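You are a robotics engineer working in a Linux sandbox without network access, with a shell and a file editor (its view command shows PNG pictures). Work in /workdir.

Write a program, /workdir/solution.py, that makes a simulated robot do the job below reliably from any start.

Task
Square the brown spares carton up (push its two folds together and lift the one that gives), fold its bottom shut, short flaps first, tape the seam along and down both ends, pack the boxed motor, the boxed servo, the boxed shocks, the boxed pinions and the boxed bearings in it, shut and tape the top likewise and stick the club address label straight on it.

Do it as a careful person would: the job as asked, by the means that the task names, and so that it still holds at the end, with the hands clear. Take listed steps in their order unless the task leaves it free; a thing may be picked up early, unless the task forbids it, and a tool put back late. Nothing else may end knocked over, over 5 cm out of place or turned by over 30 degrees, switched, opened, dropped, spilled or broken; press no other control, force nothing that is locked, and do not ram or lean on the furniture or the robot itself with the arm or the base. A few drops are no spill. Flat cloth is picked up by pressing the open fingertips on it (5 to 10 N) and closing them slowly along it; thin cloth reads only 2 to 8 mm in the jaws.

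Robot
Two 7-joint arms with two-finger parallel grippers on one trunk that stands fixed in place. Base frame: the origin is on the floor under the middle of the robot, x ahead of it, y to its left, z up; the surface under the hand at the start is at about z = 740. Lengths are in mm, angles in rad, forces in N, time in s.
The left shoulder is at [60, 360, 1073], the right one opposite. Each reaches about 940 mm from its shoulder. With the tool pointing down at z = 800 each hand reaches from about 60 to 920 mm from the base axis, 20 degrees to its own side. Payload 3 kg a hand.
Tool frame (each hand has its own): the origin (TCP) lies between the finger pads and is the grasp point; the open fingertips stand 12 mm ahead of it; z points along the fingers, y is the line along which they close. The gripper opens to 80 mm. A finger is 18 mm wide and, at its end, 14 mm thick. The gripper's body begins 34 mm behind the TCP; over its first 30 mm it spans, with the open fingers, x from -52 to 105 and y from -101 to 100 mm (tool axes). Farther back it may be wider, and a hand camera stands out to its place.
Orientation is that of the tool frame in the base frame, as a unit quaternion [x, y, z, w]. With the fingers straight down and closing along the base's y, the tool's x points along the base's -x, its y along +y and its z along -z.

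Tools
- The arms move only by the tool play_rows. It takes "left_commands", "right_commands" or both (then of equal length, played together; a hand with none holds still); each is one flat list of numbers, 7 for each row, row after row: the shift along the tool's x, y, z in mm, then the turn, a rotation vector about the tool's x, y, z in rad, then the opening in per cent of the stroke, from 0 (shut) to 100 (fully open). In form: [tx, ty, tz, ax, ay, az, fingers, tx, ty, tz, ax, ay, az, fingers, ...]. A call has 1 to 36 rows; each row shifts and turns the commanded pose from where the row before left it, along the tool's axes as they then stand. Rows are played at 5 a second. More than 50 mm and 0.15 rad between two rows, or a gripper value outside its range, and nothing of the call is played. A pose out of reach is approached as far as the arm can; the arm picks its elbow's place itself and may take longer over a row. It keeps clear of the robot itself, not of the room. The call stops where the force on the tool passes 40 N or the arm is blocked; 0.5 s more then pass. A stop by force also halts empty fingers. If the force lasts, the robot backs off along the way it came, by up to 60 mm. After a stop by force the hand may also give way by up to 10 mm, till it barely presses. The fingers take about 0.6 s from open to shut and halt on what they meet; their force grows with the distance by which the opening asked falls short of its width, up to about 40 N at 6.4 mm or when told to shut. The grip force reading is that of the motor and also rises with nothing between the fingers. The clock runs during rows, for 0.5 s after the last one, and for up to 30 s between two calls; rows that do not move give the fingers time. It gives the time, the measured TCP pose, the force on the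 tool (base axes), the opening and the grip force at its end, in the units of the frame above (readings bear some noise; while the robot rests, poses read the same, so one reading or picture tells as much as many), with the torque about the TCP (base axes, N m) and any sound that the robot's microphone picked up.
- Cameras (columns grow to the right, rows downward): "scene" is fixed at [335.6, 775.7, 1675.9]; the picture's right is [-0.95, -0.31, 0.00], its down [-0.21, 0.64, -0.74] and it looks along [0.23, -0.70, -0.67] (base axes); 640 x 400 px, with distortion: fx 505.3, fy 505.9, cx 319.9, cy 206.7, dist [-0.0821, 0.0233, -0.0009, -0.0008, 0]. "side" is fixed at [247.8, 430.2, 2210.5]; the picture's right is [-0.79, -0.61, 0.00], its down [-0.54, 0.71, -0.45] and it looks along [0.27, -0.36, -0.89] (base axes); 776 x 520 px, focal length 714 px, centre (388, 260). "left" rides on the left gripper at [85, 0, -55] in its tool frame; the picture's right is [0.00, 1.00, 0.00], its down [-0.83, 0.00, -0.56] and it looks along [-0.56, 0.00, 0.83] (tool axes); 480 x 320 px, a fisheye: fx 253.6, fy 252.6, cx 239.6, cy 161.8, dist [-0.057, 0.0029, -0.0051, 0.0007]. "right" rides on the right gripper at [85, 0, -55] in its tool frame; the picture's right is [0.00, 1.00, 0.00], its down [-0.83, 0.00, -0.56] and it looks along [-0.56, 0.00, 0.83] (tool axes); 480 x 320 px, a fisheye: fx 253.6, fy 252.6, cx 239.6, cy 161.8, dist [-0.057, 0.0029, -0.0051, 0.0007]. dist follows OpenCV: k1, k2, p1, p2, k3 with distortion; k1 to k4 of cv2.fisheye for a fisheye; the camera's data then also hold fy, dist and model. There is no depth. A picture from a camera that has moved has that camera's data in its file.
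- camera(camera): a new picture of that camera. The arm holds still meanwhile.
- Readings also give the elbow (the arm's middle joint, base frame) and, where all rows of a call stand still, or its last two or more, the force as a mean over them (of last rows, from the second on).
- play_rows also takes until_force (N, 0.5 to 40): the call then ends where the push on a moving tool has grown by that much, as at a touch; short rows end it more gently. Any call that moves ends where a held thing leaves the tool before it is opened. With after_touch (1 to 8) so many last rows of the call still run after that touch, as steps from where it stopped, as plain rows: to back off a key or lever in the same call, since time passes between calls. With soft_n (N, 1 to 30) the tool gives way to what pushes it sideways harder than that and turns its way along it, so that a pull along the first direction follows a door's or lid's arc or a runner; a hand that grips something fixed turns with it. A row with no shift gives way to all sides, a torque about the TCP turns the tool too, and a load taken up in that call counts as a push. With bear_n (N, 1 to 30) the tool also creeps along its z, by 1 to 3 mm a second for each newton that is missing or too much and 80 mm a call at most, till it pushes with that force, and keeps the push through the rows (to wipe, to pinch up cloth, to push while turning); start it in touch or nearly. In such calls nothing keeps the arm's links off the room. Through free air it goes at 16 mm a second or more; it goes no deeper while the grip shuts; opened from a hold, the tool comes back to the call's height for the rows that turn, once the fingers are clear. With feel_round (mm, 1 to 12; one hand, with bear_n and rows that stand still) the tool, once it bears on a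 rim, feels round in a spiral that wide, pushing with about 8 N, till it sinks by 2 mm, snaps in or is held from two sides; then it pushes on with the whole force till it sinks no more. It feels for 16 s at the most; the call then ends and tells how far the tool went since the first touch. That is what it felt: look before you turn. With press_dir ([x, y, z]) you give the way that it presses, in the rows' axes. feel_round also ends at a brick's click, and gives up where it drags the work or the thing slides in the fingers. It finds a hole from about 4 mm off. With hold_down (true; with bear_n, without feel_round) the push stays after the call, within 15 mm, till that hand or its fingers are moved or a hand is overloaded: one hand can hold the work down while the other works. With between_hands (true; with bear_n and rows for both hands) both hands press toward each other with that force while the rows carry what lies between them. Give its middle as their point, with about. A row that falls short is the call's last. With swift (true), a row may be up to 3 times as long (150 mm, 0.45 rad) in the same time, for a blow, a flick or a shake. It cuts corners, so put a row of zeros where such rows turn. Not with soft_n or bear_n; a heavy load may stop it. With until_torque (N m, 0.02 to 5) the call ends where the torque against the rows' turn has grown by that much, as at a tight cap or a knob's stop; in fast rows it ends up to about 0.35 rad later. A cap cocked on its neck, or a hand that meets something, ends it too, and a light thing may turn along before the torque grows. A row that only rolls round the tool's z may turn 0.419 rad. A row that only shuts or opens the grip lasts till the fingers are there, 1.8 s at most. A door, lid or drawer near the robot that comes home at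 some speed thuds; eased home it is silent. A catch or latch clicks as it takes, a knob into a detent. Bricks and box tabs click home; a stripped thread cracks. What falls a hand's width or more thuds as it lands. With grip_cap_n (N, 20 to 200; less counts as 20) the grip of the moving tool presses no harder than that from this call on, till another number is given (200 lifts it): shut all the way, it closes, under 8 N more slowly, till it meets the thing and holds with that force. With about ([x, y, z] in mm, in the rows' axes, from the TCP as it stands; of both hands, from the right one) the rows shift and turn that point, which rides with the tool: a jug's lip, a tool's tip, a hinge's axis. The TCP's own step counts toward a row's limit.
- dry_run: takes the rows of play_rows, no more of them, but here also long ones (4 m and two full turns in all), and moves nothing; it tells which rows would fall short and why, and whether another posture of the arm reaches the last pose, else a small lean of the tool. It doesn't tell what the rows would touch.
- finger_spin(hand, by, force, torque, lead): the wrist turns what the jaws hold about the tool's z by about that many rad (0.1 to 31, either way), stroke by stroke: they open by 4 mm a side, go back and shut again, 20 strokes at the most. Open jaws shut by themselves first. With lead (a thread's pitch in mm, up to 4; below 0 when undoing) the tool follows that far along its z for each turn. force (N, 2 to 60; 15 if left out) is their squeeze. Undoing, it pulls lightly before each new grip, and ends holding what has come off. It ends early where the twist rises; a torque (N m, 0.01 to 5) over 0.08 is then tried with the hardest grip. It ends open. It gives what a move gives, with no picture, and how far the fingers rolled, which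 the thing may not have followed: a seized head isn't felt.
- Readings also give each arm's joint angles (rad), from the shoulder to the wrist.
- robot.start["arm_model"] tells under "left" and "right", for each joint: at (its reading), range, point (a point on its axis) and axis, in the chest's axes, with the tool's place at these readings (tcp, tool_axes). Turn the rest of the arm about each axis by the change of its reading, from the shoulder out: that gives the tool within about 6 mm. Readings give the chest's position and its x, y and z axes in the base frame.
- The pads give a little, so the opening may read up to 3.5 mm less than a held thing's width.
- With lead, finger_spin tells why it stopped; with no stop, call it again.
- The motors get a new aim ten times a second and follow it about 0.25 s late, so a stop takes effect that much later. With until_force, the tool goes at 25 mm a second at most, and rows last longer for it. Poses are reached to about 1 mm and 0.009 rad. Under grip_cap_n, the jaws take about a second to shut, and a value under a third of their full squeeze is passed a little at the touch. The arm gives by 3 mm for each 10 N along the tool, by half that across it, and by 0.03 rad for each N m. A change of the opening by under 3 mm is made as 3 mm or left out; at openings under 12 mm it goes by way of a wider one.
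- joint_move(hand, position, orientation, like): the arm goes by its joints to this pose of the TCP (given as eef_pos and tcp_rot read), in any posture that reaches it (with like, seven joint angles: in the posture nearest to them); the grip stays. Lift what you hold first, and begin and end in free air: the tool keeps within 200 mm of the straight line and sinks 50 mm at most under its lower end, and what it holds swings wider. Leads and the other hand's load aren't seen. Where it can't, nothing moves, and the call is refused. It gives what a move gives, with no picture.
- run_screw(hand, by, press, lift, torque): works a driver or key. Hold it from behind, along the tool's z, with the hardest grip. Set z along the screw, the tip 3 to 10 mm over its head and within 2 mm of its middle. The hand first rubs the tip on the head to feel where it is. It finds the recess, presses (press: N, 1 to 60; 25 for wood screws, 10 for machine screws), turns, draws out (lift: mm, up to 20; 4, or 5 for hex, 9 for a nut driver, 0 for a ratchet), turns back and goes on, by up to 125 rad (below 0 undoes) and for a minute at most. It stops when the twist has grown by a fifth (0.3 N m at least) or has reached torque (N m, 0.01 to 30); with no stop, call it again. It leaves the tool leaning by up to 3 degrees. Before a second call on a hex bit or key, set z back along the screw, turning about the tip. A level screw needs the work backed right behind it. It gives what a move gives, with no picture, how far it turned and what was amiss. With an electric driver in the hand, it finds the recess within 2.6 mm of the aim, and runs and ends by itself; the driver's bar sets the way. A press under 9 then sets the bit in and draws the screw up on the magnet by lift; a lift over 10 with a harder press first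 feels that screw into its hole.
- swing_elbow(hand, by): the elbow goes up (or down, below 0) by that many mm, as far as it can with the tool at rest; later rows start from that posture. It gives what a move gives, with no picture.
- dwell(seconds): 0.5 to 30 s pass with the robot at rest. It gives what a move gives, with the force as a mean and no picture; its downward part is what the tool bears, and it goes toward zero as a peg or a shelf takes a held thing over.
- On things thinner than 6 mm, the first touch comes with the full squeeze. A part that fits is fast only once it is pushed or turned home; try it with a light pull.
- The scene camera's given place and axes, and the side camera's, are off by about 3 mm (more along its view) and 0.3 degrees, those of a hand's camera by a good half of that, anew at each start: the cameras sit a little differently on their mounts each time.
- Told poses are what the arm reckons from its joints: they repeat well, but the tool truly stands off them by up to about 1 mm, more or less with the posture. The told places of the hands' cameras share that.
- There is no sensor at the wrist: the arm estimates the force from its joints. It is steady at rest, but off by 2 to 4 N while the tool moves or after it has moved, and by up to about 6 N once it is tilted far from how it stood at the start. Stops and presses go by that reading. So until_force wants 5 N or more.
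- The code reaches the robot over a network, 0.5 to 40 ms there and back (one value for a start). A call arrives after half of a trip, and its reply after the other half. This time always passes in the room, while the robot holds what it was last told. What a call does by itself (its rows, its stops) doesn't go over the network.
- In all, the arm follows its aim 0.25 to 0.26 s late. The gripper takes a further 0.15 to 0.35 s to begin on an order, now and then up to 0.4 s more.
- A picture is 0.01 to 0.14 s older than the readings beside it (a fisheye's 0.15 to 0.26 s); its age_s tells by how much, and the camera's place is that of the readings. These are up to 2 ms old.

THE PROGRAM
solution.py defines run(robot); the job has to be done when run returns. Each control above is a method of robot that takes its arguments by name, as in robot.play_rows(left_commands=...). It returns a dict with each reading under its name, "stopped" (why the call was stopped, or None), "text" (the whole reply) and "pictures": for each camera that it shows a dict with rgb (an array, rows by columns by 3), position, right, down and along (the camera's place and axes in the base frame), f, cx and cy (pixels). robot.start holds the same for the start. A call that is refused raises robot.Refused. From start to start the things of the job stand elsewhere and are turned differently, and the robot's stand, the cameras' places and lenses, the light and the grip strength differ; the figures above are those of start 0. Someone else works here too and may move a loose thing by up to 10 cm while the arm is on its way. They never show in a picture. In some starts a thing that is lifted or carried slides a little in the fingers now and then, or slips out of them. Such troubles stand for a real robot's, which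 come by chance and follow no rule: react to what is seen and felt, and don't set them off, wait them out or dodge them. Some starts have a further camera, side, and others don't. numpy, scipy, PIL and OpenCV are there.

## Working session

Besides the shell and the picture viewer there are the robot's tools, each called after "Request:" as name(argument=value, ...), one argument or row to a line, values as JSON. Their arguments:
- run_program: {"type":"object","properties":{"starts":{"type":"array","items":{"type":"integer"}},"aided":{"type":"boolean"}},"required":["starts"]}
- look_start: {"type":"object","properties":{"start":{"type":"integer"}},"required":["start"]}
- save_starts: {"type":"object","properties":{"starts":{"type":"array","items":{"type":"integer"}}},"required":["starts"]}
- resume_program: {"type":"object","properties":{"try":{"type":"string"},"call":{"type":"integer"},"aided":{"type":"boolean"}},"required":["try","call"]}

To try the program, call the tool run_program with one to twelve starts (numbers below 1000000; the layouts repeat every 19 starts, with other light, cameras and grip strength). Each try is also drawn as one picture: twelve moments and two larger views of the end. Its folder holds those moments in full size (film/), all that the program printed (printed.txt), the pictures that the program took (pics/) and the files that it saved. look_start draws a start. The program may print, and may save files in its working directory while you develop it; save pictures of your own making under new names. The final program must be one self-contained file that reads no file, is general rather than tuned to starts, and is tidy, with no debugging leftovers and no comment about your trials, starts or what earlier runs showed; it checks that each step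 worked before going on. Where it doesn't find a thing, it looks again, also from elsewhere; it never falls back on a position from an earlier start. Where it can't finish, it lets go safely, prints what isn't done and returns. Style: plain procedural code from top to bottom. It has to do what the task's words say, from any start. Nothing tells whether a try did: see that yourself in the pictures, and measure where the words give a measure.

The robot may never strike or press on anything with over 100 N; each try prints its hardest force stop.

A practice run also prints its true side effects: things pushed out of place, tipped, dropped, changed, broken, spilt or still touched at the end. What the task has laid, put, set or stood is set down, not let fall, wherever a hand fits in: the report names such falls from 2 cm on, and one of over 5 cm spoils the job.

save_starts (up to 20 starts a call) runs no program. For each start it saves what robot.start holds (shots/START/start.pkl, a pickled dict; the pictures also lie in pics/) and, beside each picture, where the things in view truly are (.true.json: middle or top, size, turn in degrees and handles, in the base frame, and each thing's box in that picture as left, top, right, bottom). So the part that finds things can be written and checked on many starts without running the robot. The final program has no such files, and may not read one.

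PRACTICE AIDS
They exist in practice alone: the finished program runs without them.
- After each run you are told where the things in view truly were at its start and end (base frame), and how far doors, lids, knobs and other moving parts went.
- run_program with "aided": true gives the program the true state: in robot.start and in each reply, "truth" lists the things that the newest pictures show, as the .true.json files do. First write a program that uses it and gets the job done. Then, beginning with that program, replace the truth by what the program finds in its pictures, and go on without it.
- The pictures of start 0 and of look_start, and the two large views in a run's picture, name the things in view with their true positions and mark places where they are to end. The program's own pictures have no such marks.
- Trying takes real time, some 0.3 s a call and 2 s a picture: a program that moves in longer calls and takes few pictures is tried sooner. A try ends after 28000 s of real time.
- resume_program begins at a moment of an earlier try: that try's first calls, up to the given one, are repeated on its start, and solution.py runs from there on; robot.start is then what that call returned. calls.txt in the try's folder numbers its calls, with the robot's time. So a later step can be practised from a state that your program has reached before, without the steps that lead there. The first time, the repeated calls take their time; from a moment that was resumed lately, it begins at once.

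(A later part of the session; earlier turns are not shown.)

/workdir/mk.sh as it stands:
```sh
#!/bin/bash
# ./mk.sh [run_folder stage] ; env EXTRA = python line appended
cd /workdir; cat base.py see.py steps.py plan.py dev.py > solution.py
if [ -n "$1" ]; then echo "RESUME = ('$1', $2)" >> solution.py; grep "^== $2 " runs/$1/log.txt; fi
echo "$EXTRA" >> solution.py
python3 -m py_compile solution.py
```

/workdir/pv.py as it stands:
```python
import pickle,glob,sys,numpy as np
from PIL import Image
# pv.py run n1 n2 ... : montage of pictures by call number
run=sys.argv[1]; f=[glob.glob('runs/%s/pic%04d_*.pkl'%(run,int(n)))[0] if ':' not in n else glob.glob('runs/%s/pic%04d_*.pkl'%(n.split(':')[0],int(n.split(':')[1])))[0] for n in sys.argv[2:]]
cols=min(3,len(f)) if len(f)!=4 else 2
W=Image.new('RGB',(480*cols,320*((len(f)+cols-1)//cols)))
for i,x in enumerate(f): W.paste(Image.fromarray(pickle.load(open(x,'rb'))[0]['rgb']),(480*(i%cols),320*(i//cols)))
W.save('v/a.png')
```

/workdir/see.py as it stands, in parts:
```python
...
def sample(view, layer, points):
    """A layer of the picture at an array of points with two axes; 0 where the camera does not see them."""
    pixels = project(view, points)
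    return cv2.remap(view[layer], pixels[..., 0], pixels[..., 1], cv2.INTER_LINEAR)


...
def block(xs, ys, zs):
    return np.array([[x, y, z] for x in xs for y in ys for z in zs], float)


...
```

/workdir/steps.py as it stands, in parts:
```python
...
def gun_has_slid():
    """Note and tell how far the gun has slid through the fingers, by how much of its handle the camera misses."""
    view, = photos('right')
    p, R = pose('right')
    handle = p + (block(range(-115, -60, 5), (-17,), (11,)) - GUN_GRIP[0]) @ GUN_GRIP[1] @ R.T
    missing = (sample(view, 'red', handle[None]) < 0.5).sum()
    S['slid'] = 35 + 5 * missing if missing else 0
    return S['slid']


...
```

Request:
run_program(
  starts=[114,116,130,123,125,126],
  aided=true,
)

```text
start 114: the program ran to its end; ended at 78 s after 47 calls; force stops 0; side effects: club label is still touched; picture: runs/087_start114/film.png
truly, at the start (base frame, mm): brown spares carton middle [579.0, -102.0, 742.0], turned -98.0 degrees; boxed motor middle [764.0, 146.0, 760.0], turned 52.0 degrees; brown spares carton inside top [535.0, -96.0, 813.0], turned -98.0 degrees; boxed servo middle [583.0, 72.0, 753.0], turned -121.0 degrees; boxed shocks middle [799.0, -30.0, 751.0], turned -124.0 degrees; boxed pinions middle [690.0, 37.0, 750.0], turned 177.0 degrees; boxed bearings middle [499.0, 125.0, 752.0], turned -94.0 degrees; club address label middle [870.0, 178.0, 815.0], turned -86.0 degrees; rear left buggy wheel middle [583.0, 415.0, 802.0], turned to -0.0 degrees (shut 0.0, open 360.0); long stick pack middle [628.0, 319.0, 752.0], turned 0.0 degrees; blue battery strap middle [648.0, 255.0, 747.0], turned 0.0 degrees; rear right buggy wheel middle [757.0, 415.0, 802.0], turned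 to -0.0 degrees (shut 0.0, open 360.0); silver buggy motor middle [762.0, 321.0, 758.0], turned 0.0 degrees; red finned motor clamp middle [782.0, 257.0, 757.0], turned -90.0 degrees; brown spares carton back bottom flap middle [475.0, -229.0, 751.0], turned to 0.0 degrees (shut 90.0, open 0.0); brown spares carton back wall middle [560.0, -241.0, 751.0], turned to 178.0 degrees (shut 90.0, open 0.0)
truly, at the end (base frame, mm): brown spares carton middle [579.0, -102.0, 742.0], turned -98.0 degrees; boxed motor middle [768.0, 146.0, 760.0], turned 51.0 degrees; brown spares carton inside top [535.0, -96.0, 813.0], turned -98.0 degrees; boxed servo middle [583.0, 72.0, 753.0], turned -121.0 degrees; boxed shocks middle [799.0, -30.0, 751.0], turned -124.0 degrees; boxed pinions middle [690.0, 37.0, 750.0], turned 177.0 degrees; boxed bearings middle [499.0, 125.0, 752.0], turned -94.0 degrees; club address label middle [816.0, 174.0, 960.0], turned -85.0 degrees; label feeder middle [896.0, 180.0, 777.0], turned -85.0 degrees; red finned motor clamp middle [782.0, 257.0, 757.0], turned -90.0 degrees; silver buggy motor middle [762.0, 321.0, 758.0], turned 0.0 degrees; blue battery strap middle [648.0, 255.0, 747.0], turned 0.0 degrees; rear right buggy wheel middle [757.0, 415.0, 802.0], turned to -0.0 degrees (shut 0.0, open 360.0); long stick pack middle [628.0, 319.0, 752.0], turned 0.0 degrees; brown spares carton right bottom flap middle [474.0, -259.0, 744.0], turned to -0.0 degrees (shut 90.0, open 0.0); brown spares carton right wall middle [556.0, -271.0, 744.0], turned to 2.0 degrees (shut 90.0, open 0.0)
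truly, parts that move: rear left buggy wheel turns from 0 (shut) to 360 (open) degrees: -0 at the start, -0 to -0 on the way, -0 at the end; rear right buggy wheel turns from 0 (shut) to 360 (open) degrees: -0 at the start, -0 to -0 on the way, -0 at the end; brown spares carton back bottom flap turns from 90 (shut) to 0 (open) degrees: 0 at the start, 0 to 0 on the way, 0 at the end; brown spares carton back wall turns from 90 (shut) to 0 (open) degrees: 178 at the start, 178 to 178 on the way, 178 at the end; brown spares carton right bottom flap turns from 90 (shut) to 0 (open) degrees: -0 at the start, -0 to -0 on the way, -0 at the end; brown spares carton left top flap turns from 90 (shut) to 0 (open) degrees: 0 at the start, 0 to 0 on the way, 0 at the end; brown spares carton left wall turns from 90 (shut) to 0 (open) degrees: 2 at the start, 2 to 2 on the way, 2 at the end; brown spares carton front top flap turns from 90 (shut) to 0 (open) degrees: 0 at the start, 0 to 0 on the way, 0 at the end

start 116: the program ran to its end; ended at 78 s after 47 calls; force stops 0; side effects: club label is still touched; picture: runs/087_start116/film.png
truly, at the start (base frame, mm): brown spares carton middle [655.0, -77.0, 742.0], turned -65.0 degrees; boxed motor middle [528.0, 184.0, 760.0], turned -124.0 degrees; brown spares carton inside top [614.0, -96.0, 813.0], turned -65.0 degrees; boxed servo middle [663.0, 194.0, 753.0], turned -178.0 degrees; boxed shocks middle [735.0, 174.0, 751.0], turned 165.0 degrees; boxed pinions middle [642.0, 82.0, 750.0], turned -119.0 degrees; boxed bearings middle [776.0, 84.0, 752.0], turned -52.0 degrees; club address label middle [853.0, 205.0, 815.0], turned -99.0 degrees; rear left buggy wheel middle [583.0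, 415.0, 802.0], turned to -0.0 degrees (shut 0.0, open 360.0); brown spares carton front bottom flap middle [576.0, -113.0, 742.0], turned to 0.0 degrees (shut 90.0, open 0.0); brown spares carton left bottom flap middle [567.0, -84.0, 748.0], turned to 0.0 degrees (shut 90.0, open 0.0); brown spares carton back bottom flap middle [635.0, -240.0, 751.0], turned to 0.0 degrees (shut 90.0, open 0.0); brown spares carton right bottom flap middle [651.0, -266.0, 744.0], turned to -0.0 degrees (shut 90.0, open 0.0); long stick pack middle [628.0, 319.0, 752.0], turned 0.0 degrees; rear right buggy wheel middle [757.0, 415.0, 802.0], turned to -0.0 degrees (shut 0.0, open 360.0); blue battery strap middle [648.0, 255.0, 747.0], turned 0.0 degrees
truly, at the end (base frame, mm): brown spares carton middle [655.0, -77.0, 742.0], turned -65.0 degrees; boxed motor middle [528.0, 184.0, 760.0], turned -124.0 degrees; brown spares carton inside top [614.0, -96.0, 813.0], turned -65.0 degrees; boxed servo middle [663.0, 194.0, 753.0], turned -178.0 degrees; boxed shocks middle [735.0, 174.0, 751.0], turned 165.0 degrees; boxed pinions middle [642.0, 82.0, 750.0], turned -119.0 degrees; boxed bearings middle [776.0, 84.0, 752.0], turned -52.0 degrees; club address label middle [800.0, 213.0, 960.0], turned -99.0 degrees; red finned motor clamp middle [782.0, 257.0, 757.0], turned -90.0 degrees; label feeder middle [879.0, 200.0, 777.0], turned -99.0 degrees; silver buggy motor middle [762.0, 321.0, 758.0], turned 0.0 degrees; rear right buggy wheel middle [757.0, 415.0, 802.0], turned to -0.0 degrees (shut 0.0, open 360.0); blue battery strap middle [648.0, 255.0, 747.0], turned 0.0 degrees; long stick pack middle [628.0, 319.0, 752.0], turned 0.0 degrees; rear left buggy wheel middle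 [583.0, 415.0, 802.0], turned to -0.0 degrees (shut 0.0, open 360.0); brown spares carton left top flap middle [717.0, -15.0, 748.0], turned to 0.0 degrees (shut 90.0, open 0.0)
truly, parts that move: rear left buggy wheel turns from 0 (shut) to 360 (open) degrees: -0 at the start, -0 to -0 on the way, -0 at the end; brown spares carton front bottom flap turns from 90 (shut) to 0 (open) degrees: 0 at the start, 0 to 0 on the way, 0 at the end; brown spares carton left bottom flap turns from 90 (shut) to 0 (open) degrees: 0 at the start, 0 to 0 on the way, 0 at the end; brown spares carton back bottom flap turns from 90 (shut) to 0 (open) degrees: 0 at the start, 0 to 0 on the way, 0 at the end; brown spares carton right bottom flap turns from 90 (shut) to 0 (open) degrees: -0 at the start, -0 to -0 on the way, -0 at the end; rear right buggy wheel turns from 0 (shut) to 360 (open) degrees: -0 at the start, -0 to -0 on the way, -0 at the end; brown spares carton left wall turns from 90 (shut) to 0 (open) degrees: 2 at the start, 2 to 2 on the way, 2 at the end; brown spares carton back wall turns from 90 (shut) to 0 (open) degrees: 178 at the start, 178 to 178 on the way, 178 at the end

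start 130: the program ran to its end; ended at 81 s after 47 calls; force stops 0; side effects: club label is still touched; picture: runs/087_start130/film.png
truly, at the start (base frame, mm): brown spares carton middle [601.0, -69.0, 742.0], turned -77.0 degrees; boxed motor middle [566.0, 166.0, 760.0], turned -83.0 degrees; brown spares carton inside top [557.0, -78.0, 813.0], turned -77.0 degrees; boxed servo middle [479.0, 73.0, 753.0], turned 162.0 degrees; boxed shocks middle [440.0, 202.0, 751.0], turned -61.0 degrees; boxed pinions middle [582.0, 81.0, 750.0], turned -78.0 degrees; boxed bearings middle [648.0, 80.0, 752.0], turned 15.0 degrees; club address label middle [807.0, 199.0, 815.0], turned -101.0 degrees; brown spares carton back bottom flap middle [547.0, -224.0, 751.0], turned to 0.0 degrees (shut 90.0, open 0.0); long stick pack middle [578.0, 319.0, 752.0], turned 0.0 degrees; rear left buggy wheel middle [533.0, 415.0, 802.0], turned to -0.0 degrees (shut 0.0, open 360.0); brown spares carton front bottom flap middle [517.0, -88.0, 742.0], turned to 0.0 degrees (shut 90.0, open 0.0); brown spares carton back wall middle [631.0, -205.0, 751.0], turned to 178.0 degrees (shut 90.0, open 0.0); blue battery strap middle [598.0, 255.0, 747.0], turned 0.0 degrees; brown spares carton left bottom flap middle [514.0, -57.0, 748.0], turned to 0.0 degrees (shut 90.0, open 0.0); rear right buggy wheel middle [707.0, 415.0, 802.0], turned to -0.0 degrees (shut 0.0, open 360.0)
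truly, at the end (base frame, mm): brown spares carton middle [601.0, -69.0, 742.0], turned -77.0 degrees; boxed motor middle [566.0, 166.0, 760.0], turned -83.0 degrees; brown spares carton inside top [557.0, -78.0, 813.0], turned -77.0 degrees; boxed servo middle [479.0, 73.0, 753.0], turned 162.0 degrees; boxed shocks middle [440.0, 202.0, 751.0], turned -61.0 degrees; boxed pinions middle [582.0, 81.0, 750.0], turned -78.0 degrees; boxed bearings middle [648.0, 80.0, 752.0], turned 15.0 degrees; club address label middle [752.0, 210.0, 962.0], turned -102.0 degrees; red finned motor clamp middle [732.0, 257.0, 757.0], turned -90.0 degrees; label feeder middle [832.0, 194.0, 777.0], turned -101.0 degrees; silver buggy motor middle [712.0, 321.0, 758.0], turned 0.0 degrees; rear right buggy wheel middle [707.0, 415.0, 802.0], turned to -0.0 degrees (shut 0.0, open 360.0); blue battery strap middle [598.0, 255.0, 747.0], turned 0.0 degrees; long stick pack middle [578.0, 319.0, 752.0], turned 0.0 degrees; rear left buggy wheel middle [533.0, 415.0, 802.0], turned to -0.0 degrees (shut 0.0, open 360.0); yellow capped oil middle [586.0, -532.0, 791.0], turned -90.0 degrees
truly, parts that move: brown spares carton back bottom flap turns from 90 (shut) to 0 (open) degrees: 0 at the start, 0 to 0 on the way, 0 at the end; rear left buggy wheel turns from 0 (shut) to 360 (open) degrees: -0 at the start, -0 to -0 on the way, -0 at the end; brown spares carton front bottom flap turns from 90 (shut) to 0 (open) degrees: 0 at the start, 0 to 0 on the way, 0 at the end; brown spares carton back wall turns from 90 (shut) to 0 (open) degrees: 178 at the start, 178 to 178 on the way, 178 at the end; brown spares carton left bottom flap turns from 90 (shut) to 0 (open) degrees: 0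 at the start, 0 to 0 on the way, 0 at the end; rear right buggy wheel turns from 0 (shut) to 360 (open) degrees: -0 at the start, -0 to -0 on the way, -0 at the end; brown spares carton left wall turns from 90 (shut) to 0 (open) degrees: 2 at the start, 2 to 2 on the way, 2 at the end; brown spares carton back top flap turns from 90 (shut) to 0 (open) degrees: 0 at the start, 0 to 0 on the way, 0 at the end

start 123: the program crashed; ended at 27 s after 13 calls; force stops 0; side effects: none; picture: runs/087_start123/film.png
truly, at the start (base frame, mm): brown spares carton middle [613.0, -239.0, 742.0], turned -145.0 degrees; boxed motor middle [610.0, 8.0, 760.0], turned -67.0 degrees; brown spares carton inside top [588.0, -203.0, 813.0], turned -145.0 degrees; boxed servo middle [677.0, 86.0, 753.0], turned -75.0 degrees; boxed shocks middle [428.0, 19.0, 751.0], turned -86.0 degrees; boxed pinions middle [787.0, -48.0, 750.0], turned 72.0 degrees; boxed bearings middle [703.0, -5.0, 752.0], turned 173.0 degrees; club address label middle [849.0, 87.0, 815.0], turned -89.0 degrees; blue battery strap middle [648.0, 155.0, 747.0], turned 0.0 degrees; long stick pack middle [628.0, 219.0, 752.0], turned 0.0 degrees; brown spares carton back wall middle [498.0, -319.0, 751.0], turned to 178.0 degrees (shut 90.0, open 0.0); rear left buggy wheel middle [583.0, 315.0, 802.0], turned to -0.0 degrees (shut 0.0, open 360.0); red finned motor clamp middle [782.0, 157.0, 757.0], turned -90.0 degrees; brown spares carton back top flap middle [547.0, -390.0, 751.0], turned to 0.0 degrees (shut 90.0, open 0.0); silver buggy motor middle [762.0, 221.0, 758.0], turned 0.0 degrees; brown spares carton right wall middle [473.0, -336.0, 744.0], turned to 2.0 degrees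 (shut 90.0, open 0.0)
truly, at the end (base frame, mm): boxed motor middle [610.0, 8.0, 760.0], turned -67.0 degrees; brown spares carton inside top [588.0, -203.0, 813.0], turned -145.0 degrees; boxed servo middle [677.0, 86.0, 753.0], turned -75.0 degrees; boxed shocks middle [428.0, 19.0, 751.0], turned -86.0 degrees; boxed pinions middle [787.0, -48.0, 750.0], turned 72.0 degrees; boxed bearings middle [703.0, -5.0, 752.0], turned 173.0 degrees; club address label middle [849.0, 87.0, 815.0], turned -89.0 degrees; red tape gun middle [647.0, -506.0, 769.0], turned 1.0 degrees; yellow capped oil middle [636.0, -632.0, 791.0], turned -90.0 degrees; purple capped oil middle [686.0, -660.0, 791.0], turned -90.0 degrees; brown spares carton back top flap middle [547.0, -390.0, 751.0], turned to 0.0 degrees (shut 90.0, open 0.0); blue capped oil middle [636.0, -688.0, 791.0], turned -90.0 degrees; brown spares carton right top flap middle [520.0, -404.0, 744.0], turned to -0.0 degrees (shut 90.0, open 0.0); pit caddy middle [688.0, -688.0, 760.0], turned -90.0 degrees; red capped oil middle [686.0, -716.0, 791.0], turned -90.0 degrees; green capped oil middle [636.0, -744.0, 791.0], turned -90.0 degrees
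truly, parts that move: brown spares carton back wall turns from 90 (shut) to 0 (open) degrees: 178 at the start, 178 to 178 on the way, 178 at the end; rear left buggy wheel turns from 0 (shut) to 360 (open) degrees: -0 at the start, -0 to -0 on the way, -0 at the end; brown spares carton back top flap turns from 90 (shut) to 0 (open) degrees: 0 at the start, 0 to 0 on the way, 0 at the end; brown spares carton right wall turns from 90 (shut) to 0 (open) degrees: 2 at the start, 2 to 2 on the way, 2 at the end; brown spares carton right top flap turns from 90 (shut) to 0 (open) degrees: -0 at the start, -0 to -0 on the way, -0 at the end; brown spares carton left bottom flap turns from 90 (shut) to 0 (open) degrees: 0 at the start, 0 to 0 on the way, 0 at the end; brown spares carton left wall turns from 90 (shut) to 0 (open) degrees: 2 at the start, 2 to 2 on the way, 2 at the end; brown spares carton front bottom flap turns from 90 (shut) to 0 (open) degrees: 0 at the start, 0 to 0 on the way, 0 at the end
Traceback (most recent call last):
  File "solution.py", line 1593, in run
    def run(robot): _run(Counting(robot))
                    ~~~~^^^^^^^^^^^^^^^^^
  File "solution.py", line 1472, in run
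    step()
    ~~~~^^
  File "solution.py", line 1588, in f
    try: step()
         ~~~~^^
  File "solution.py", line 1602, in peel_test
    if gun_at_hand():
       ~~~~~~~~~~~^^
  File "solution.py", line 1563, in gun_at_hand
    return _gun_at_hand()
  File "solution.py", line 1382, in gun_at_hand
    attempt(slide_gun, centre, turn, up, 38 * heading(turn + 90))
    ~~~~~~~^^^^^^^^^^^^^^^^^^^^^^^^^^^^^^^^^^^^^^^^^^^^^^^^^^^^^^
  File "solution.py", line 1547, in attempt
    return _attempt(f, *arguments)
  File "solution.py", line 960, in attempt
    act(*arguments)
    ~~~^^^^^^^^^^^^
  File "solution.py", line 1545, in f
    try: act(*a)
         ~~~^^^^
  File "solution.py", line 1343, in slide_gun
    slide('right', *drags('gun', gun_top(centre, yaw, up), [shift])[0][1:])
                    ~~~~~^^^^^^^^^^^^^^^^^^^^^^^^^^^^^^^^^^^^^^^^^^
  File "solution.py", line 1074, in drags
    blocked = (~bare(name, lane * [1, 1, 0] + TABLE * Z)).sum()
                ~~~~^^^^^^^^^^^^^^^^^^^^^^^^^^^^^^^^^^^^
  File "solution.py", line 1169, in bare
    for other, (centre, yaw) in S['boxes'].items():
                                ~^^^^^^^^^
KeyError: 'boxes'

start 125: the program ran to its end; ended at 79 s after 47 calls; force stops 0; side effects: club label is still touched; picture: runs/087_start125/film.png
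truly, at the start (base frame, mm): brown spares carton middle [520.0, -183.0, 742.0], turned -107.0 degrees; boxed motor middle [691.0, -30.0, 760.0], turned -114.0 degrees; brown spares carton inside top [477.0, -170.0, 813.0], turned -107.0 degrees; boxed servo middle [441.0, 39.0, 753.0], turned 172.0 degrees; boxed shocks middle [717.0, -210.0, 751.0], turned -28.0 degrees; boxed pinions middle [598.0, -18.0, 750.0], turned -13.0 degrees; boxed bearings middle [811.0, -107.0, 752.0], turned 22.0 degrees; club address label middle [836.0, 22.0, 815.0], turned -74.0 degrees; brown spares carton back top flap middle [561.0, -342.0, 751.0], turned to 0.0 degrees (shut 90.0, open 0.0); brown spares carton back wall middle [479.0, -317.0, 751.0], turned to 178.0 degrees (shut 90.0, open 0.0); brown spares carton right top flap middle [549.0, -370.0, 744.0], turned to -0.0 degrees (shut 90.0, open 0.0); brown spares carton right wall middle [470.0, -346.0, 744.0], turned to 2.0 degrees (shut 90.0, open 0.0); brown spares carton back bottom flap middle [396.0, -291.0, 751.0], turned to 0.0 degrees (shut 90.0, open 0.0); brown spares carton right bottom flap middle [391.0, -321.0, 744.0], turned to -0.0 degrees (shut 90.0, open 0.0); brown spares carton front top flap middle [603.0, -208.0, 742.0], turned to 0.0 degrees (shut 90.0, open 0.0); rear right buggy wheel middle [707.0, 265.0, 802.0], turned to -0.0 degrees (shut 0.0, open 360.0)
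truly, at the end (base frame, mm): brown spares carton middle [520.0, -183.0, 742.0], turned -107.0 degrees; boxed motor middle [704.0, -28.0, 760.0], turned -117.0 degrees; brown spares carton inside top [477.0, -170.0, 813.0], turned -107.0 degrees; boxed servo middle [441.0, 39.0, 753.0], turned 172.0 degrees; boxed shocks middle [717.0, -210.0, 751.0], turned -28.0 degrees; boxed pinions middle [598.0, -18.0, 750.0], turned -13.0 degrees; boxed bearings middle [811.0, -107.0, 752.0], turned 22.0 degrees; club address label middle [783.0, 7.0, 963.0], turned -74.0 degrees; label feeder middle [861.0, 29.0, 777.0], turned -74.0 degrees; red finned motor clamp middle [732.0, 107.0, 757.0], turned -90.0 degrees; silver buggy motor middle [712.0, 171.0, 758.0], turned 0.0 degrees; blue battery strap middle [598.0, 105.0, 747.0], turned 0.0 degrees; rear right buggy wheel middle [707.0, 265.0, 802.0], turned to -0.0 degrees (shut 0.0, open 360.0); brown spares carton back wall middle [479.0, -317.0, 751.0], turned to 178.0 degrees (shut 90.0, open 0.0); brown spares carton right wall middle [470.0, -346.0, 744.0], turned to 2.0 degrees (shut 90.0, open 0.0); brown spares carton back top flap middle [561.0, -342.0, 751.0], turned to 0.0 degrees (shut 90.0, open 0.0)
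truly, parts that move: brown spares carton back top flap turns from 90 (shut) to 0 (open) degrees: 0 at the start, 0 to 0 on the way, 0 at the end; brown spares carton back wall turns from 90 (shut) to 0 (open) degrees: 178 at the start, 178 to 178 on the way, 178 at the end; brown spares carton right top flap turns from 90 (shut) to 0 (open) degrees: -0 at the start, -0 to -0 on the way, -0 at the end; brown spares carton right wall turns from 90 (shut) to 0 (open) degrees: 2 at the start, 2 to 2 on the way, 2 at the end; brown spares carton back bottom flap turns from 90 (shut) to 0 (open) degrees: 0 at the start, 0 to 0 on the way, 0 at the end; brown spares carton right bottom flap turns from 90 (shut) to 0 (open) degrees: -0 at the start, -0 to -0 on the way, -0 at the end; brown spares carton front top flap turns from 90 (shut) to 0 (open) degrees: 0 at the start, 0 to 0 on the way, 0 at the end; rear right buggy wheel turns from 0 (shut) to 360 (open) degrees: -0 at the start, -0 to -0 on the way, -0 at the end

start 126: the program crashed; ended at 28 s after 13 calls; force stops 0; side effects: none; picture: runs/087_start126/film.png
truly, at the start (base frame, mm): brown spares carton middle [681.0, -140.0, 742.0], turned -108.0 degrees; boxed motor middle [520.0, 135.0, 760.0], turned 173.0 degrees; brown spares carton inside top [638.0, -126.0, 814.0], turned -108.0 degrees; boxed servo middle [515.0, 45.0, 753.0], turned -65.0 degrees; boxed shocks middle [425.0, 120.0, 751.0], turned 14.0 degrees; boxed pinions middle [621.0, 33.0, 750.0], turned -18.0 degrees; boxed bearings middle [711.0, 79.0, 752.0], turned 127.0 degrees; club address label middle [825.0, 138.0, 815.0], turned -87.0 degrees; rear left buggy wheel middle [533.0, 365.0, 802.0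], turned to -0.0 degrees (shut 0.0, open 360.0); rear right buggy wheel middle [707.0, 365.0, 802.0], turned to -0.0 degrees (shut 0.0, open 360.0); long stick pack middle [578.0, 269.0, 752.0], turned 0.0 degrees; blue battery strap middle [598.0, 205.0, 747.0], turned 0.0 degrees; silver buggy motor middle [712.0, 271.0, 758.0], turned 0.0 degrees; red finned motor clamp middle [732.0, 207.0, 757.0], turned -90.0 degrees; buggy chassis middle [620.0, 504.0, 816.0], turned -90.0 degrees; brown spares carton back wall middle [638.0, -273.0, 751.0], turned to 178.0 degrees (shut 90.0, open 0.0)
truly, at the end (base frame, mm): boxed motor middle [520.0, 135.0, 760.0], turned 173.0 degrees; brown spares carton inside top [638.0, -126.0, 814.0], turned -108.0 degrees; boxed servo middle [515.0, 45.0, 753.0], turned -65.0 degrees; boxed shocks middle [425.0, 120.0, 751.0], turned 14.0 degrees; boxed pinions middle [621.0, 33.0, 750.0], turned -18.0 degrees; boxed bearings middle [711.0, 79.0, 752.0], turned 127.0 degrees; club address label middle [825.0, 138.0, 815.0], turned -87.0 degrees; red tape gun middle [620.0, -451.0, 769.0], turned 8.0 degrees; yellow capped oil middle [586.0, -582.0, 791.0], turned -90.0 degrees; purple capped oil middle [636.0, -610.0, 791.0], turned -90.0 degrees; blue capped oil middle [586.0, -638.0, 791.0], turned -90.0 degrees; brown spares carton right wall middle [629.0, -302.0, 744.0], turned to 2.0 degrees (shut 90.0, open 0.0); brown spares carton right bottom flap middle [551.0, -276.0, 744.0], turned to -0.0 degrees (shut 90.0, open 0.0); brown spares carton back wall middle [638.0, -273.0, 751.0], turned to 178.0 degrees (shut 90.0, open 0.0); red capped oil middle [636.0, -666.0, 791.0], turned -90.0 degrees; pit caddy middle [638.0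, -638.0, 760.0], turned -90.0 degrees
truly, parts that move: rear left buggy wheel turns from 0 (shut) to 360 (open) degrees: -0 at the start, -0 to -0 on the way, -0 at the end; rear right buggy wheel turns from 0 (shut) to 360 (open) degrees: -0 at the start, -0 to -0 on the way, -0 at the end; brown spares carton back wall turns from 90 (shut) to 0 (open) degrees: 178 at the start, 178 to 178 on the way, 178 at the end; brown spares carton back bottom flap turns from 90 (shut) to 0 (open) degrees: 0 at the start, 0 to 0 on the way, 0 at the end; brown spares carton right wall turns from 90 (shut) to 0 (open) degrees: 2 at the start, 2 to 2 on the way, 2 at the end; brown spares carton right bottom flap turns from 90 (shut) to 0 (open) degrees: -0 at the start, -0 to -0 on the way, -0 at the end; brown spares carton left bottom flap turns from 90 (shut) to 0 (open) degrees: 0 at the start, 0 to 0 on the way, 0 at the end; brown spares carton left wall turns from 90 (shut) to 0 (open) degrees: 2 at the start, 2 to 2 on the way, 2 at the end
Traceback (most recent call last):
  File "solution.py", line 1593, in run
    def run(robot): _run(Counting(robot))
                    ~~~~^^^^^^^^^^^^^^^^^
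  File "solution.py", line 1472, in run
    step()
    ~~~~^^
  File "solution.py", line 1588, in f
    try: step()
         ~~~~^^
  File "solution.py", line 1602, in peel_test
    if gun_at_hand():
       ~~~~~~~~~~~^^
  File "solution.py", line 1563, in gun_at_hand
    return _gun_at_hand()
  File "solution.py", line 1382, in gun_at_hand
    attempt(slide_gun, centre, turn, up, 38 * heading(turn + 90))
    ~~~~~~~^^^^^^^^^^^^^^^^^^^^^^^^^^^^^^^^^^^^^^^^^^^^^^^^^^^^^^
  File "solution.py", line 1547, in attempt
    return _attempt(f, *arguments)
  File "solution.py", line 960, in attempt
    act(*arguments)
    ~~~^^^^^^^^^^^^
  File "solution.py", line 1545, in f
    try: act(*a)
         ~~~^^^^
  File "solution.py", line 1343, in slide_gun
    slide('right', *drags('gun', gun_top(centre, yaw, up), [shift])[0][1:])
                    ~~~~~^^^^^^^^^^^^^^^^^^^^^^^^^^^^^^^^^^^^^^^^^^
  File "solution.py", line 1074, in drags
    blocked = (~bare(name, lane * [1, 1, 0] + TABLE * Z)).sum()
                ~~~~^^^^^^^^^^^^^^^^^^^^^^^^^^^^^^^^^^^^
  File "solution.py", line 1169, in bare
    for other, (centre, yaw) in S['boxes'].items():
                                ~^^^^^^^^^
KeyError: 'boxes'
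```

```bash
cd /workdir && for s in 114 116 130 125; do grep -E 'peel_label:(5|8|10|11)|SLID|label \[' runs/087_start$s/log.txt | tail -5| sed -E 's/ R[^ ]+ w[0-9.]+.*//; s/^ [0-9]+ peel_label//; s/.*err//' | tr '\n' ' '; echo; done; ls runs/087_start114/pic* | xargs -n1 basename | tr '\n' ' '; python3 pv.py 087_start114 21 087_start116:21 087_start125:21 47 087_start116:47 087_start130:47
```

```text
 (array([-1.,  2.]), 1) :5 L-3,-2,1 w31.8 :8 L-2,-2,0 w31.8 :10 L-4,-2,9 w0.3 :11 L-3,-2,1 w0.3 
 (array([0., 1.]), 0) :5 L1,1,-1 w32.4 :8 L-1,1,-1 w32.5 :10 L0,1,8 w0.3 :11 L0,1,-1 w0.3 
 (array([ 0., -0.]), 0) :5 L-2,0,-1 w31.5 :8 L-2,-1,-1 w31.5 :10 L-2,1,2 w0.3 :11 L-1,0,-2 w0.3 
 (array([-0.,  1.]), 0) :5 L-6,-1,1 w31.6 :8 L-2,0,-2 w31.9 :10 L-1,2,2 w0.3 :11 L-2,0,-2 w0.3 
pic0004_left.pkl pic0005_right.pkl pic0008_left.pkl pic0009_right.pkl pic0013_right.pkl pic0022_right.pkl pic0025_right.pkl pic0028_right.pkl pic0039_left.pkl pic0047_left.pkl pics: 000_left.json 000_left.png 000_right.json 000_right.png 000_scene.json 000_scene.png 000_side.json 000_side.png 004_left.json 004_left.png 005_right.json 005_right.png 009_left.json 009_left.png 010_right.json 010_right.png 015_right.json 015_right.png 027_right.json 027_right.png 030_right.json 030_right.png 033_right.json 033_right.png 048_left.json 048_left.png 058_left.json 058_left.png Traceback (most recent call last):
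  File "/workdir/pv.py", line 4, in <module>
    run=sys.argv[1]; f=[glob.glob('runs/%s/pic%04d_*.pkl'%(run,int(n)))[0] if ':' not in n else glob.glob('runs/%s/pic%04d_*.pkl'%(n.split(':')[0],int(n.split(':')[1])))[0] for n in sys.argv[2:]]
                        ~~~~~~~~~~~~~~~~~~~~~~~~~~~~~~~~~~~~~~~~~~~~~~~^^^
IndexError: list index out of range
```

View /workdir/v/a.png

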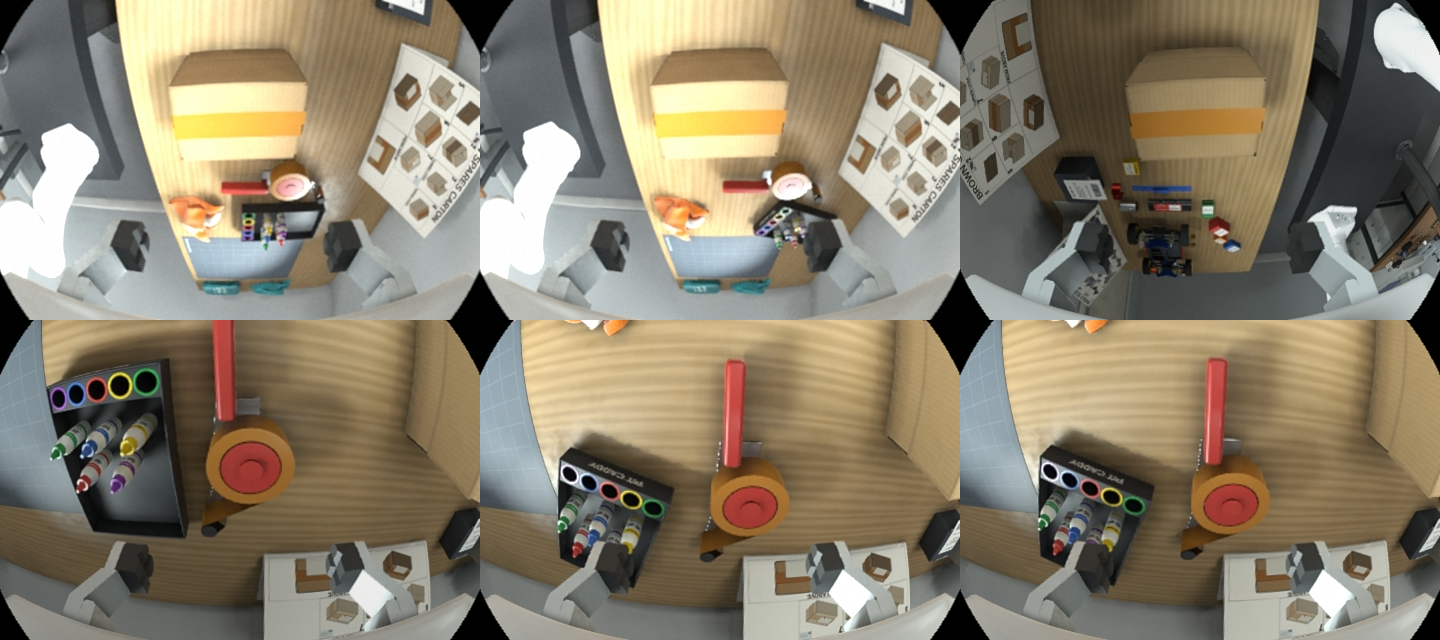

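```bash
cd /workdir && python3 pv.py 087_start114 22 087_start116:22 087_start125:22 47 087_start116:47 087_start130:47
```

```text
(no output)
```

View /workdir/v/a.png

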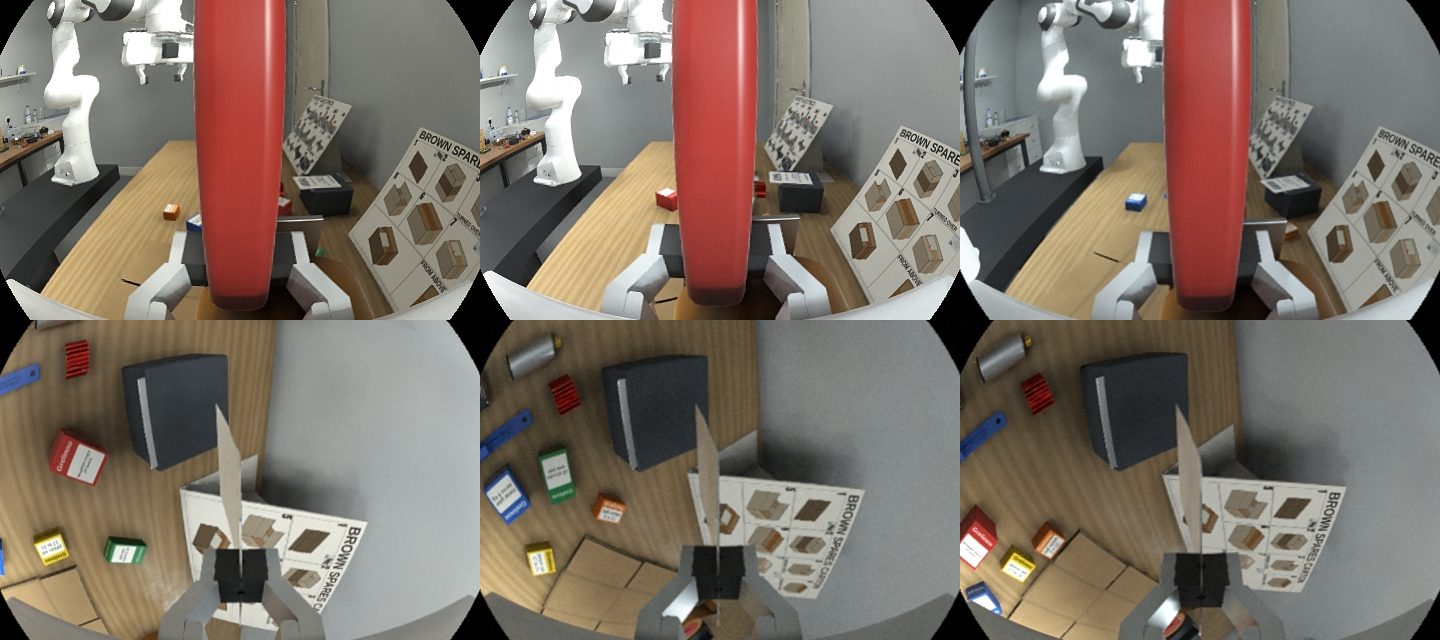

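```bash
cd /workdir && python3 - <<'E'
def sub(f, a, b):
    s=open(f).read(); assert s.count(a)==1, (f, s.count(a), a); open(f,'w').write(s.replace(a,b))
sub('steps.py', "block(range(-115, -60, 5), (-17,), (11,))", "block(range(-115, -60, 5), (-22, -14), (11,))")
sub('steps.py', "(sample(view, 'red', handle[None]) < 0.5).sum()", "(sample(view, 'red', handle.reshape(-1, 2, 3)) < 0.5).all(1).sum()")
E
./mk.sh
```

```text
(no output)
```

Request:
run_program(
  starts=[123,144,145,151,133,134,136,137,141,146,148,150],
  aided=true,
)

```text
start 123: the program ran to its end; ended at 1153 s after 599 calls; force stops 0; side effects: boxed motor was let fall 2 cm into its place; boxed servo was let fall 3 cm into its place; picture: runs/088_start123/film.png
truly, at the start (base frame, mm): brown spares carton middle [613.0, -239.0, 742.0], turned -145.0 degrees; boxed motor middle [610.0, 8.0, 760.0], turned -67.0 degrees; brown spares carton inside top [588.0, -203.0, 813.0], turned -145.0 degrees; boxed servo middle [677.0, 86.0, 753.0], turned -75.0 degrees; boxed shocks middle [428.0, 19.0, 751.0], turned -86.0 degrees; boxed pinions middle [787.0, -48.0, 750.0], turned 72.0 degrees; boxed bearings middle [703.0, -5.0, 752.0], turned 173.0 degrees; club address label middle [849.0, 87.0, 815.0], turned -89.0 degrees; blue battery strap middle [648.0, 155.0, 747.0], turned 0.0 degrees; long stick pack middle [628.0, 219.0, 752.0], turned 0.0 degrees; brown spares carton back wall middle [498.0, -319.0, 751.0], turned to 178.0 degrees (shut 90.0, open 0.0); rear left buggy wheel middle [583.0, 315.0, 802.0], turned to -0.0 degrees (shut 0.0, open 360.0); red finned motor clamp middle [782.0, 157.0, 757.0], turned -90.0 degrees; brown spares carton back top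 flap middle [547.0, -390.0, 751.0], turned to 0.0 degrees (shut 90.0, open 0.0); silver buggy motor middle [762.0, 221.0, 758.0], turned 0.0 degrees; brown spares carton right wall middle [473.0, -336.0, 744.0], turned to 2.0 degrees (shut 90.0, open 0.0)
truly, at the end (base frame, mm): brown spares carton middle [545.0, -242.0, 792.0], turned 177.0 degrees; boxed motor middle [546.0, -206.0, 765.0], turned -94.0 degrees; brown spares carton inside top [549.0, -170.0, 748.0], turned 177.0 degrees; boxed servo middle [547.0, -152.0, 756.0], turned 86.0 degrees; boxed shocks middle [547.0, -156.0, 780.0], turned -93.0 degrees; boxed pinions middle [549.0, -207.0, 795.0], turned -4.0 degrees; boxed bearings middle [546.0, -158.0, 803.0], turned 179.0 degrees; club address label middle [554.0, -145.0, 845.0], turned -93.0 degrees; brown spares carton back top flap middle [548.0, -134.0, 843.0], turned to 90.3 degrees (shut 90.0, open 0.0); rear left buggy wheel middle [583.0, 315.0, 802.0], turned to -0.0 degrees (shut 0.0, open 360.0); brown spares carton front top flap middle [547.0, -206.0, 843.0], turned to 90.3 degrees (shut 90.0, open 0.0); red tape gun middle [646.0, -472.0, 769.0], turned 1.0 degrees; brown spares carton back wall middle [550.0, -98.0, 792.0], turned to 91.0 degrees (shut 90.0, open 0.0); long stick pack middle [628.0, 219.0, 752.0], turned 0.0 degrees; brown spares carton right top flap middle [482.0, -166.0, 839.0], turned to 90.8 degrees (shut 90.0, open 0.0); blue battery strap middle [648.0, 155.0, 747.0], turned 0.0 degrees
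truly, parts that move: brown spares carton back wall turns from 90 (shut) to 0 (open) degrees: 178 at the start, 45.3 to 178 on the way, 91 at the end; rear left buggy wheel turns from 0 (shut) to 360 (open) degrees: -0 at the start, -0 to -0 on the way, -0 at the end; brown spares carton back top flap turns from 90 (shut) to 0 (open) degrees: 0 at the start, -121.1 to 90.4 on the way, 90.3 at the end; brown spares carton right wall turns from 90 (shut) to 0 (open) degrees: 2 at the start, 2 to 134.7 on the way, 89 at the end; brown spares carton right top flap turns from 90 (shut) to 0 (open) degrees: -0 at the start, -85.7 to 150.3 on the way, 90.8 at the end; brown spares carton left bottom flap turns from 90 (shut) to 0 (open) degrees: 0 at the start, 0 to 142.4 on the way, 89.7 at the end; brown spares carton left wall turns from 90 (shut) to 0 (open) degrees: 2 at the start, 2 to 134.7 on the way, 89 at the end; brown spares carton front bottom flap turns from 90 (shut) to 0 (open) degrees: 0 at the start, -94.8 to 90.3 on the way, 90 at the end

start 144: the program ran to its end; ended at 1216 s after 666 calls; force stops 0; side effects: boxed motor was let fall 2 cm into its place; boxed servo was let fall 4 cm into its place; boxed shocks was let fall 3 cm into its place; picture: runs/088_start144/film.png
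truly, at the start (base frame, mm): boxed motor middle [691.0, -31.0, 760.0], turned -114.0 degrees; brown spares carton inside top [477.0, -170.0, 813.0], turned -107.0 degrees; boxed servo middle [441.0, 39.0, 753.0], turned 172.0 degrees; boxed shocks middle [717.0, -211.0, 751.0], turned -28.0 degrees; boxed pinions middle [598.0, -18.0, 750.0], turned -13.0 degrees; boxed bearings middle [811.0, -107.0, 752.0], turned 22.0 degrees; club address label middle [836.0, 22.0, 815.0], turned -74.0 degrees; brown spares carton back bottom flap middle [396.0, -291.0, 751.0], turned to 0.0 degrees (shut 90.0, open 0.0); brown spares carton right bottom flap middle [391.0, -321.0, 744.0], turned to -0.0 degrees (shut 90.0, open 0.0); brown spares carton back wall middle [479.0, -317.0, 751.0], turned to 178.0 degrees (shut 90.0, open 0.0); brown spares carton right wall middle [470.0, -346.0, 744.0], turned to 2.0 degrees (shut 90.0, open 0.0); brown spares carton back top flap middle [561.0, -342.0, 751.0], turned to 0.0 degrees (shut 90.0, open 0.0); brown spares carton right top flap middle [549.0, -370.0, 744.0], turned to -0.0 degrees (shut 90.0, open 0.0); rear left buggy wheel middle [533.0, 265.0, 802.0], turned to -0.0 degrees (shut 0.0, open 360.0); brown spares carton front bottom flap middle [438.0, -158.0, 742.0], turned to 0.0 degrees (shut 90.0, open 0.0); brown spares carton left bottom flap middle [450.0, -130.0, 748.0], turned to 0.0 degrees (shut 90.0, open 0.0)
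truly, at the end (base frame, mm): brown spares carton middle [558.0, -236.0, 792.0], turned 179.0 degrees; boxed motor middle [557.0, -202.0, 765.0], turned -91.0 degrees; brown spares carton inside top [559.0, -164.0, 748.0], turned 179.0 degrees; boxed servo middle [560.0, -147.0, 756.0], turned 89.0 degrees; boxed shocks middle [561.0, -143.0, 780.0], turned -90.0 degrees; boxed pinions middle [558.0, -200.0, 795.0], turned -2.0 degrees; boxed bearings middle [561.0, -149.0, 803.0], turned 180.0 degrees; club address label middle [558.0, -136.0, 845.0], turned -90.0 degrees; rear left buggy wheel middle [533.0, 265.0, 802.0], turned to -0.0 degrees (shut 0.0, open 360.0); long stick pack middle [578.0, 169.0, 752.0], turned 0.0 degrees; brown spares carton back top flap middle [558.0, -127.0, 843.0], turned to 90.2 degrees (shut 90.0, open 0.0); blue battery strap middle [598.0, 105.0, 747.0], turned 0.0 degrees; brown spares carton front top flap middle [559.0, -200.0, 843.0], turned to 90.3 degrees (shut 90.0, open 0.0); brown spares carton back wall middle [558.0, -92.0, 792.0], turned to 91.0 degrees (shut 90.0, open 0.0); brown spares carton right top flap middle [492.0, -162.0, 839.0], turned to 89.9 degrees (shut 90.0, open 0.0); rear right buggy wheel middle [707.0, 265.0, 802.0], turned to -0.0 degrees (shut 0.0, open 360.0)
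truly, parts that move: brown spares carton back bottom flap turns from 90 (shut) to 0 (open) degrees: 0 at the start, -92.4 to 90.3 on the way, 90 at the end; brown spares carton right bottom flap turns from 90 (shut) to 0 (open) degrees: -0 at the start, -0 to 148.9 on the way, 89.7 at the end; brown spares carton back wall turns from 90 (shut) to 0 (open) degrees: 178 at the start, 46.9 to 178 on the way, 91 at the end; brown spares carton right wall turns from 90 (shut) to 0 (open) degrees: 2 at the start, 2 to 133.1 on the way, 89 at the end; brown spares carton back top flap turns from 90 (shut) to 0 (open) degrees: 0 at the start, -121.1 to 90.4 on the way, 90.2 at the end; brown spares carton right top flap turns from 90 (shut) to 0 (open) degrees: -0 at the start, -83.9 to 143.5 on the way, 89.9 at the end; rear left buggy wheel turns from 0 (shut) to 360 (open) degrees: -0 at the start, -0 to -0 on the way, -0 at the end; brown spares carton front bottom flap turns from 90 (shut) to 0 (open) degrees: 0 at the start, -93.4 to 90.3 on the way, 90 at the end

start 145: the program ran to its end; ended at 1358 s after 732 calls; force stops 0; side effects: boxed servo was let fall 4 cm into its place; boxed shocks was let fall 2 cm into its place; picture: runs/088_start145/film.png
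truly, at the start (base frame, mm): brown spares carton middle [681.0, -140.0, 742.0], turned -108.0 degrees; boxed motor middle [520.0, 135.0, 760.0], turned 173.0 degrees; brown spares carton inside top [638.0, -126.0, 814.0], turned -108.0 degrees; boxed servo middle [515.0, 45.0, 753.0], turned -65.0 degrees; boxed shocks middle [425.0, 120.0, 751.0], turned 14.0 degrees; boxed pinions middle [621.0, 33.0, 750.0], turned -18.0 degrees; boxed bearings middle [711.0, 79.0, 752.0], turned 127.0 degrees; club address label middle [825.0, 138.0, 815.0], turned -87.0 degrees; brown spares carton back bottom flap middle [556.0, -247.0, 751.0], turned to 0.0 degrees (shut 90.0, open 0.0); brown spares carton back wall middle [638.0, -273.0, 751.0], turned to 178.0 degrees (shut 90.0, open 0.0); red tape gun middle [620.0, -451.0, 769.0], turned 8.0 degrees; rear left buggy wheel middle [533.0, 365.0, 802.0], turned to -0.0 degrees (shut 0.0, open 360.0); brown spares carton back top flap middle [721.0, -299.0, 751.0], turned to 0.0 degrees (shut 90.0, open 0.0); brown spares carton front bottom flap middle [599.0, -113.0, 742.0], turned to 0.0 degrees (shut 90.0, open 0.0); long stick pack middle [578.0, 269.0, 752.0], turned 0.0 degrees; brown spares carton left bottom flap middle [611.0, -86.0, 748.0], turned to 0.0 degrees (shut 90.0, open 0.0)
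truly, at the end (base frame, mm): brown spares carton middle [550.0, -200.0, 792.0], turned 178.0 degrees; boxed motor middle [551.0, -164.0, 765.0], turned 88.0 degrees; brown spares carton inside top [553.0, -128.0, 748.0], turned 178.0 degrees; boxed servo middle [554.0, -106.0, 756.0], turned -91.0 degrees; boxed shocks middle [554.0, -114.0, 780.0], turned -91.0 degrees; boxed pinions middle [549.0, -166.0, 795.0], turned -1.0 degrees; boxed bearings middle [553.0, -114.0, 803.0], turned -1.0 degrees; club address label middle [550.0, -100.0, 845.0], turned -93.0 degrees; red tape gun middle [570.0, -411.0, 769.0], turned -27.0 degrees; rear left buggy wheel middle [533.0, 365.0, 802.0], turned to -0.0 degrees (shut 0.0, open 360.0); brown spares carton front top flap middle [552.0, -164.0, 843.0], turned to 90.3 degrees (shut 90.0, open 0.0); brown spares carton back top flap middle [554.0, -92.0, 843.0], turned to 90.3 degrees (shut 90.0, open 0.0); yellow capped oil middle [586.0, -582.0, 791.0], turned -90.0 degrees; long stick pack middle [578.0, 269.0, 752.0], turned 0.0 degrees; blue battery strap middle [598.0, 205.0, 747.0], turned 0.0 degrees; brown spares carton back wall middle [555.0, -56.0, 792.0], turned to 90.6 degrees (shut 90.0, open 0.0)
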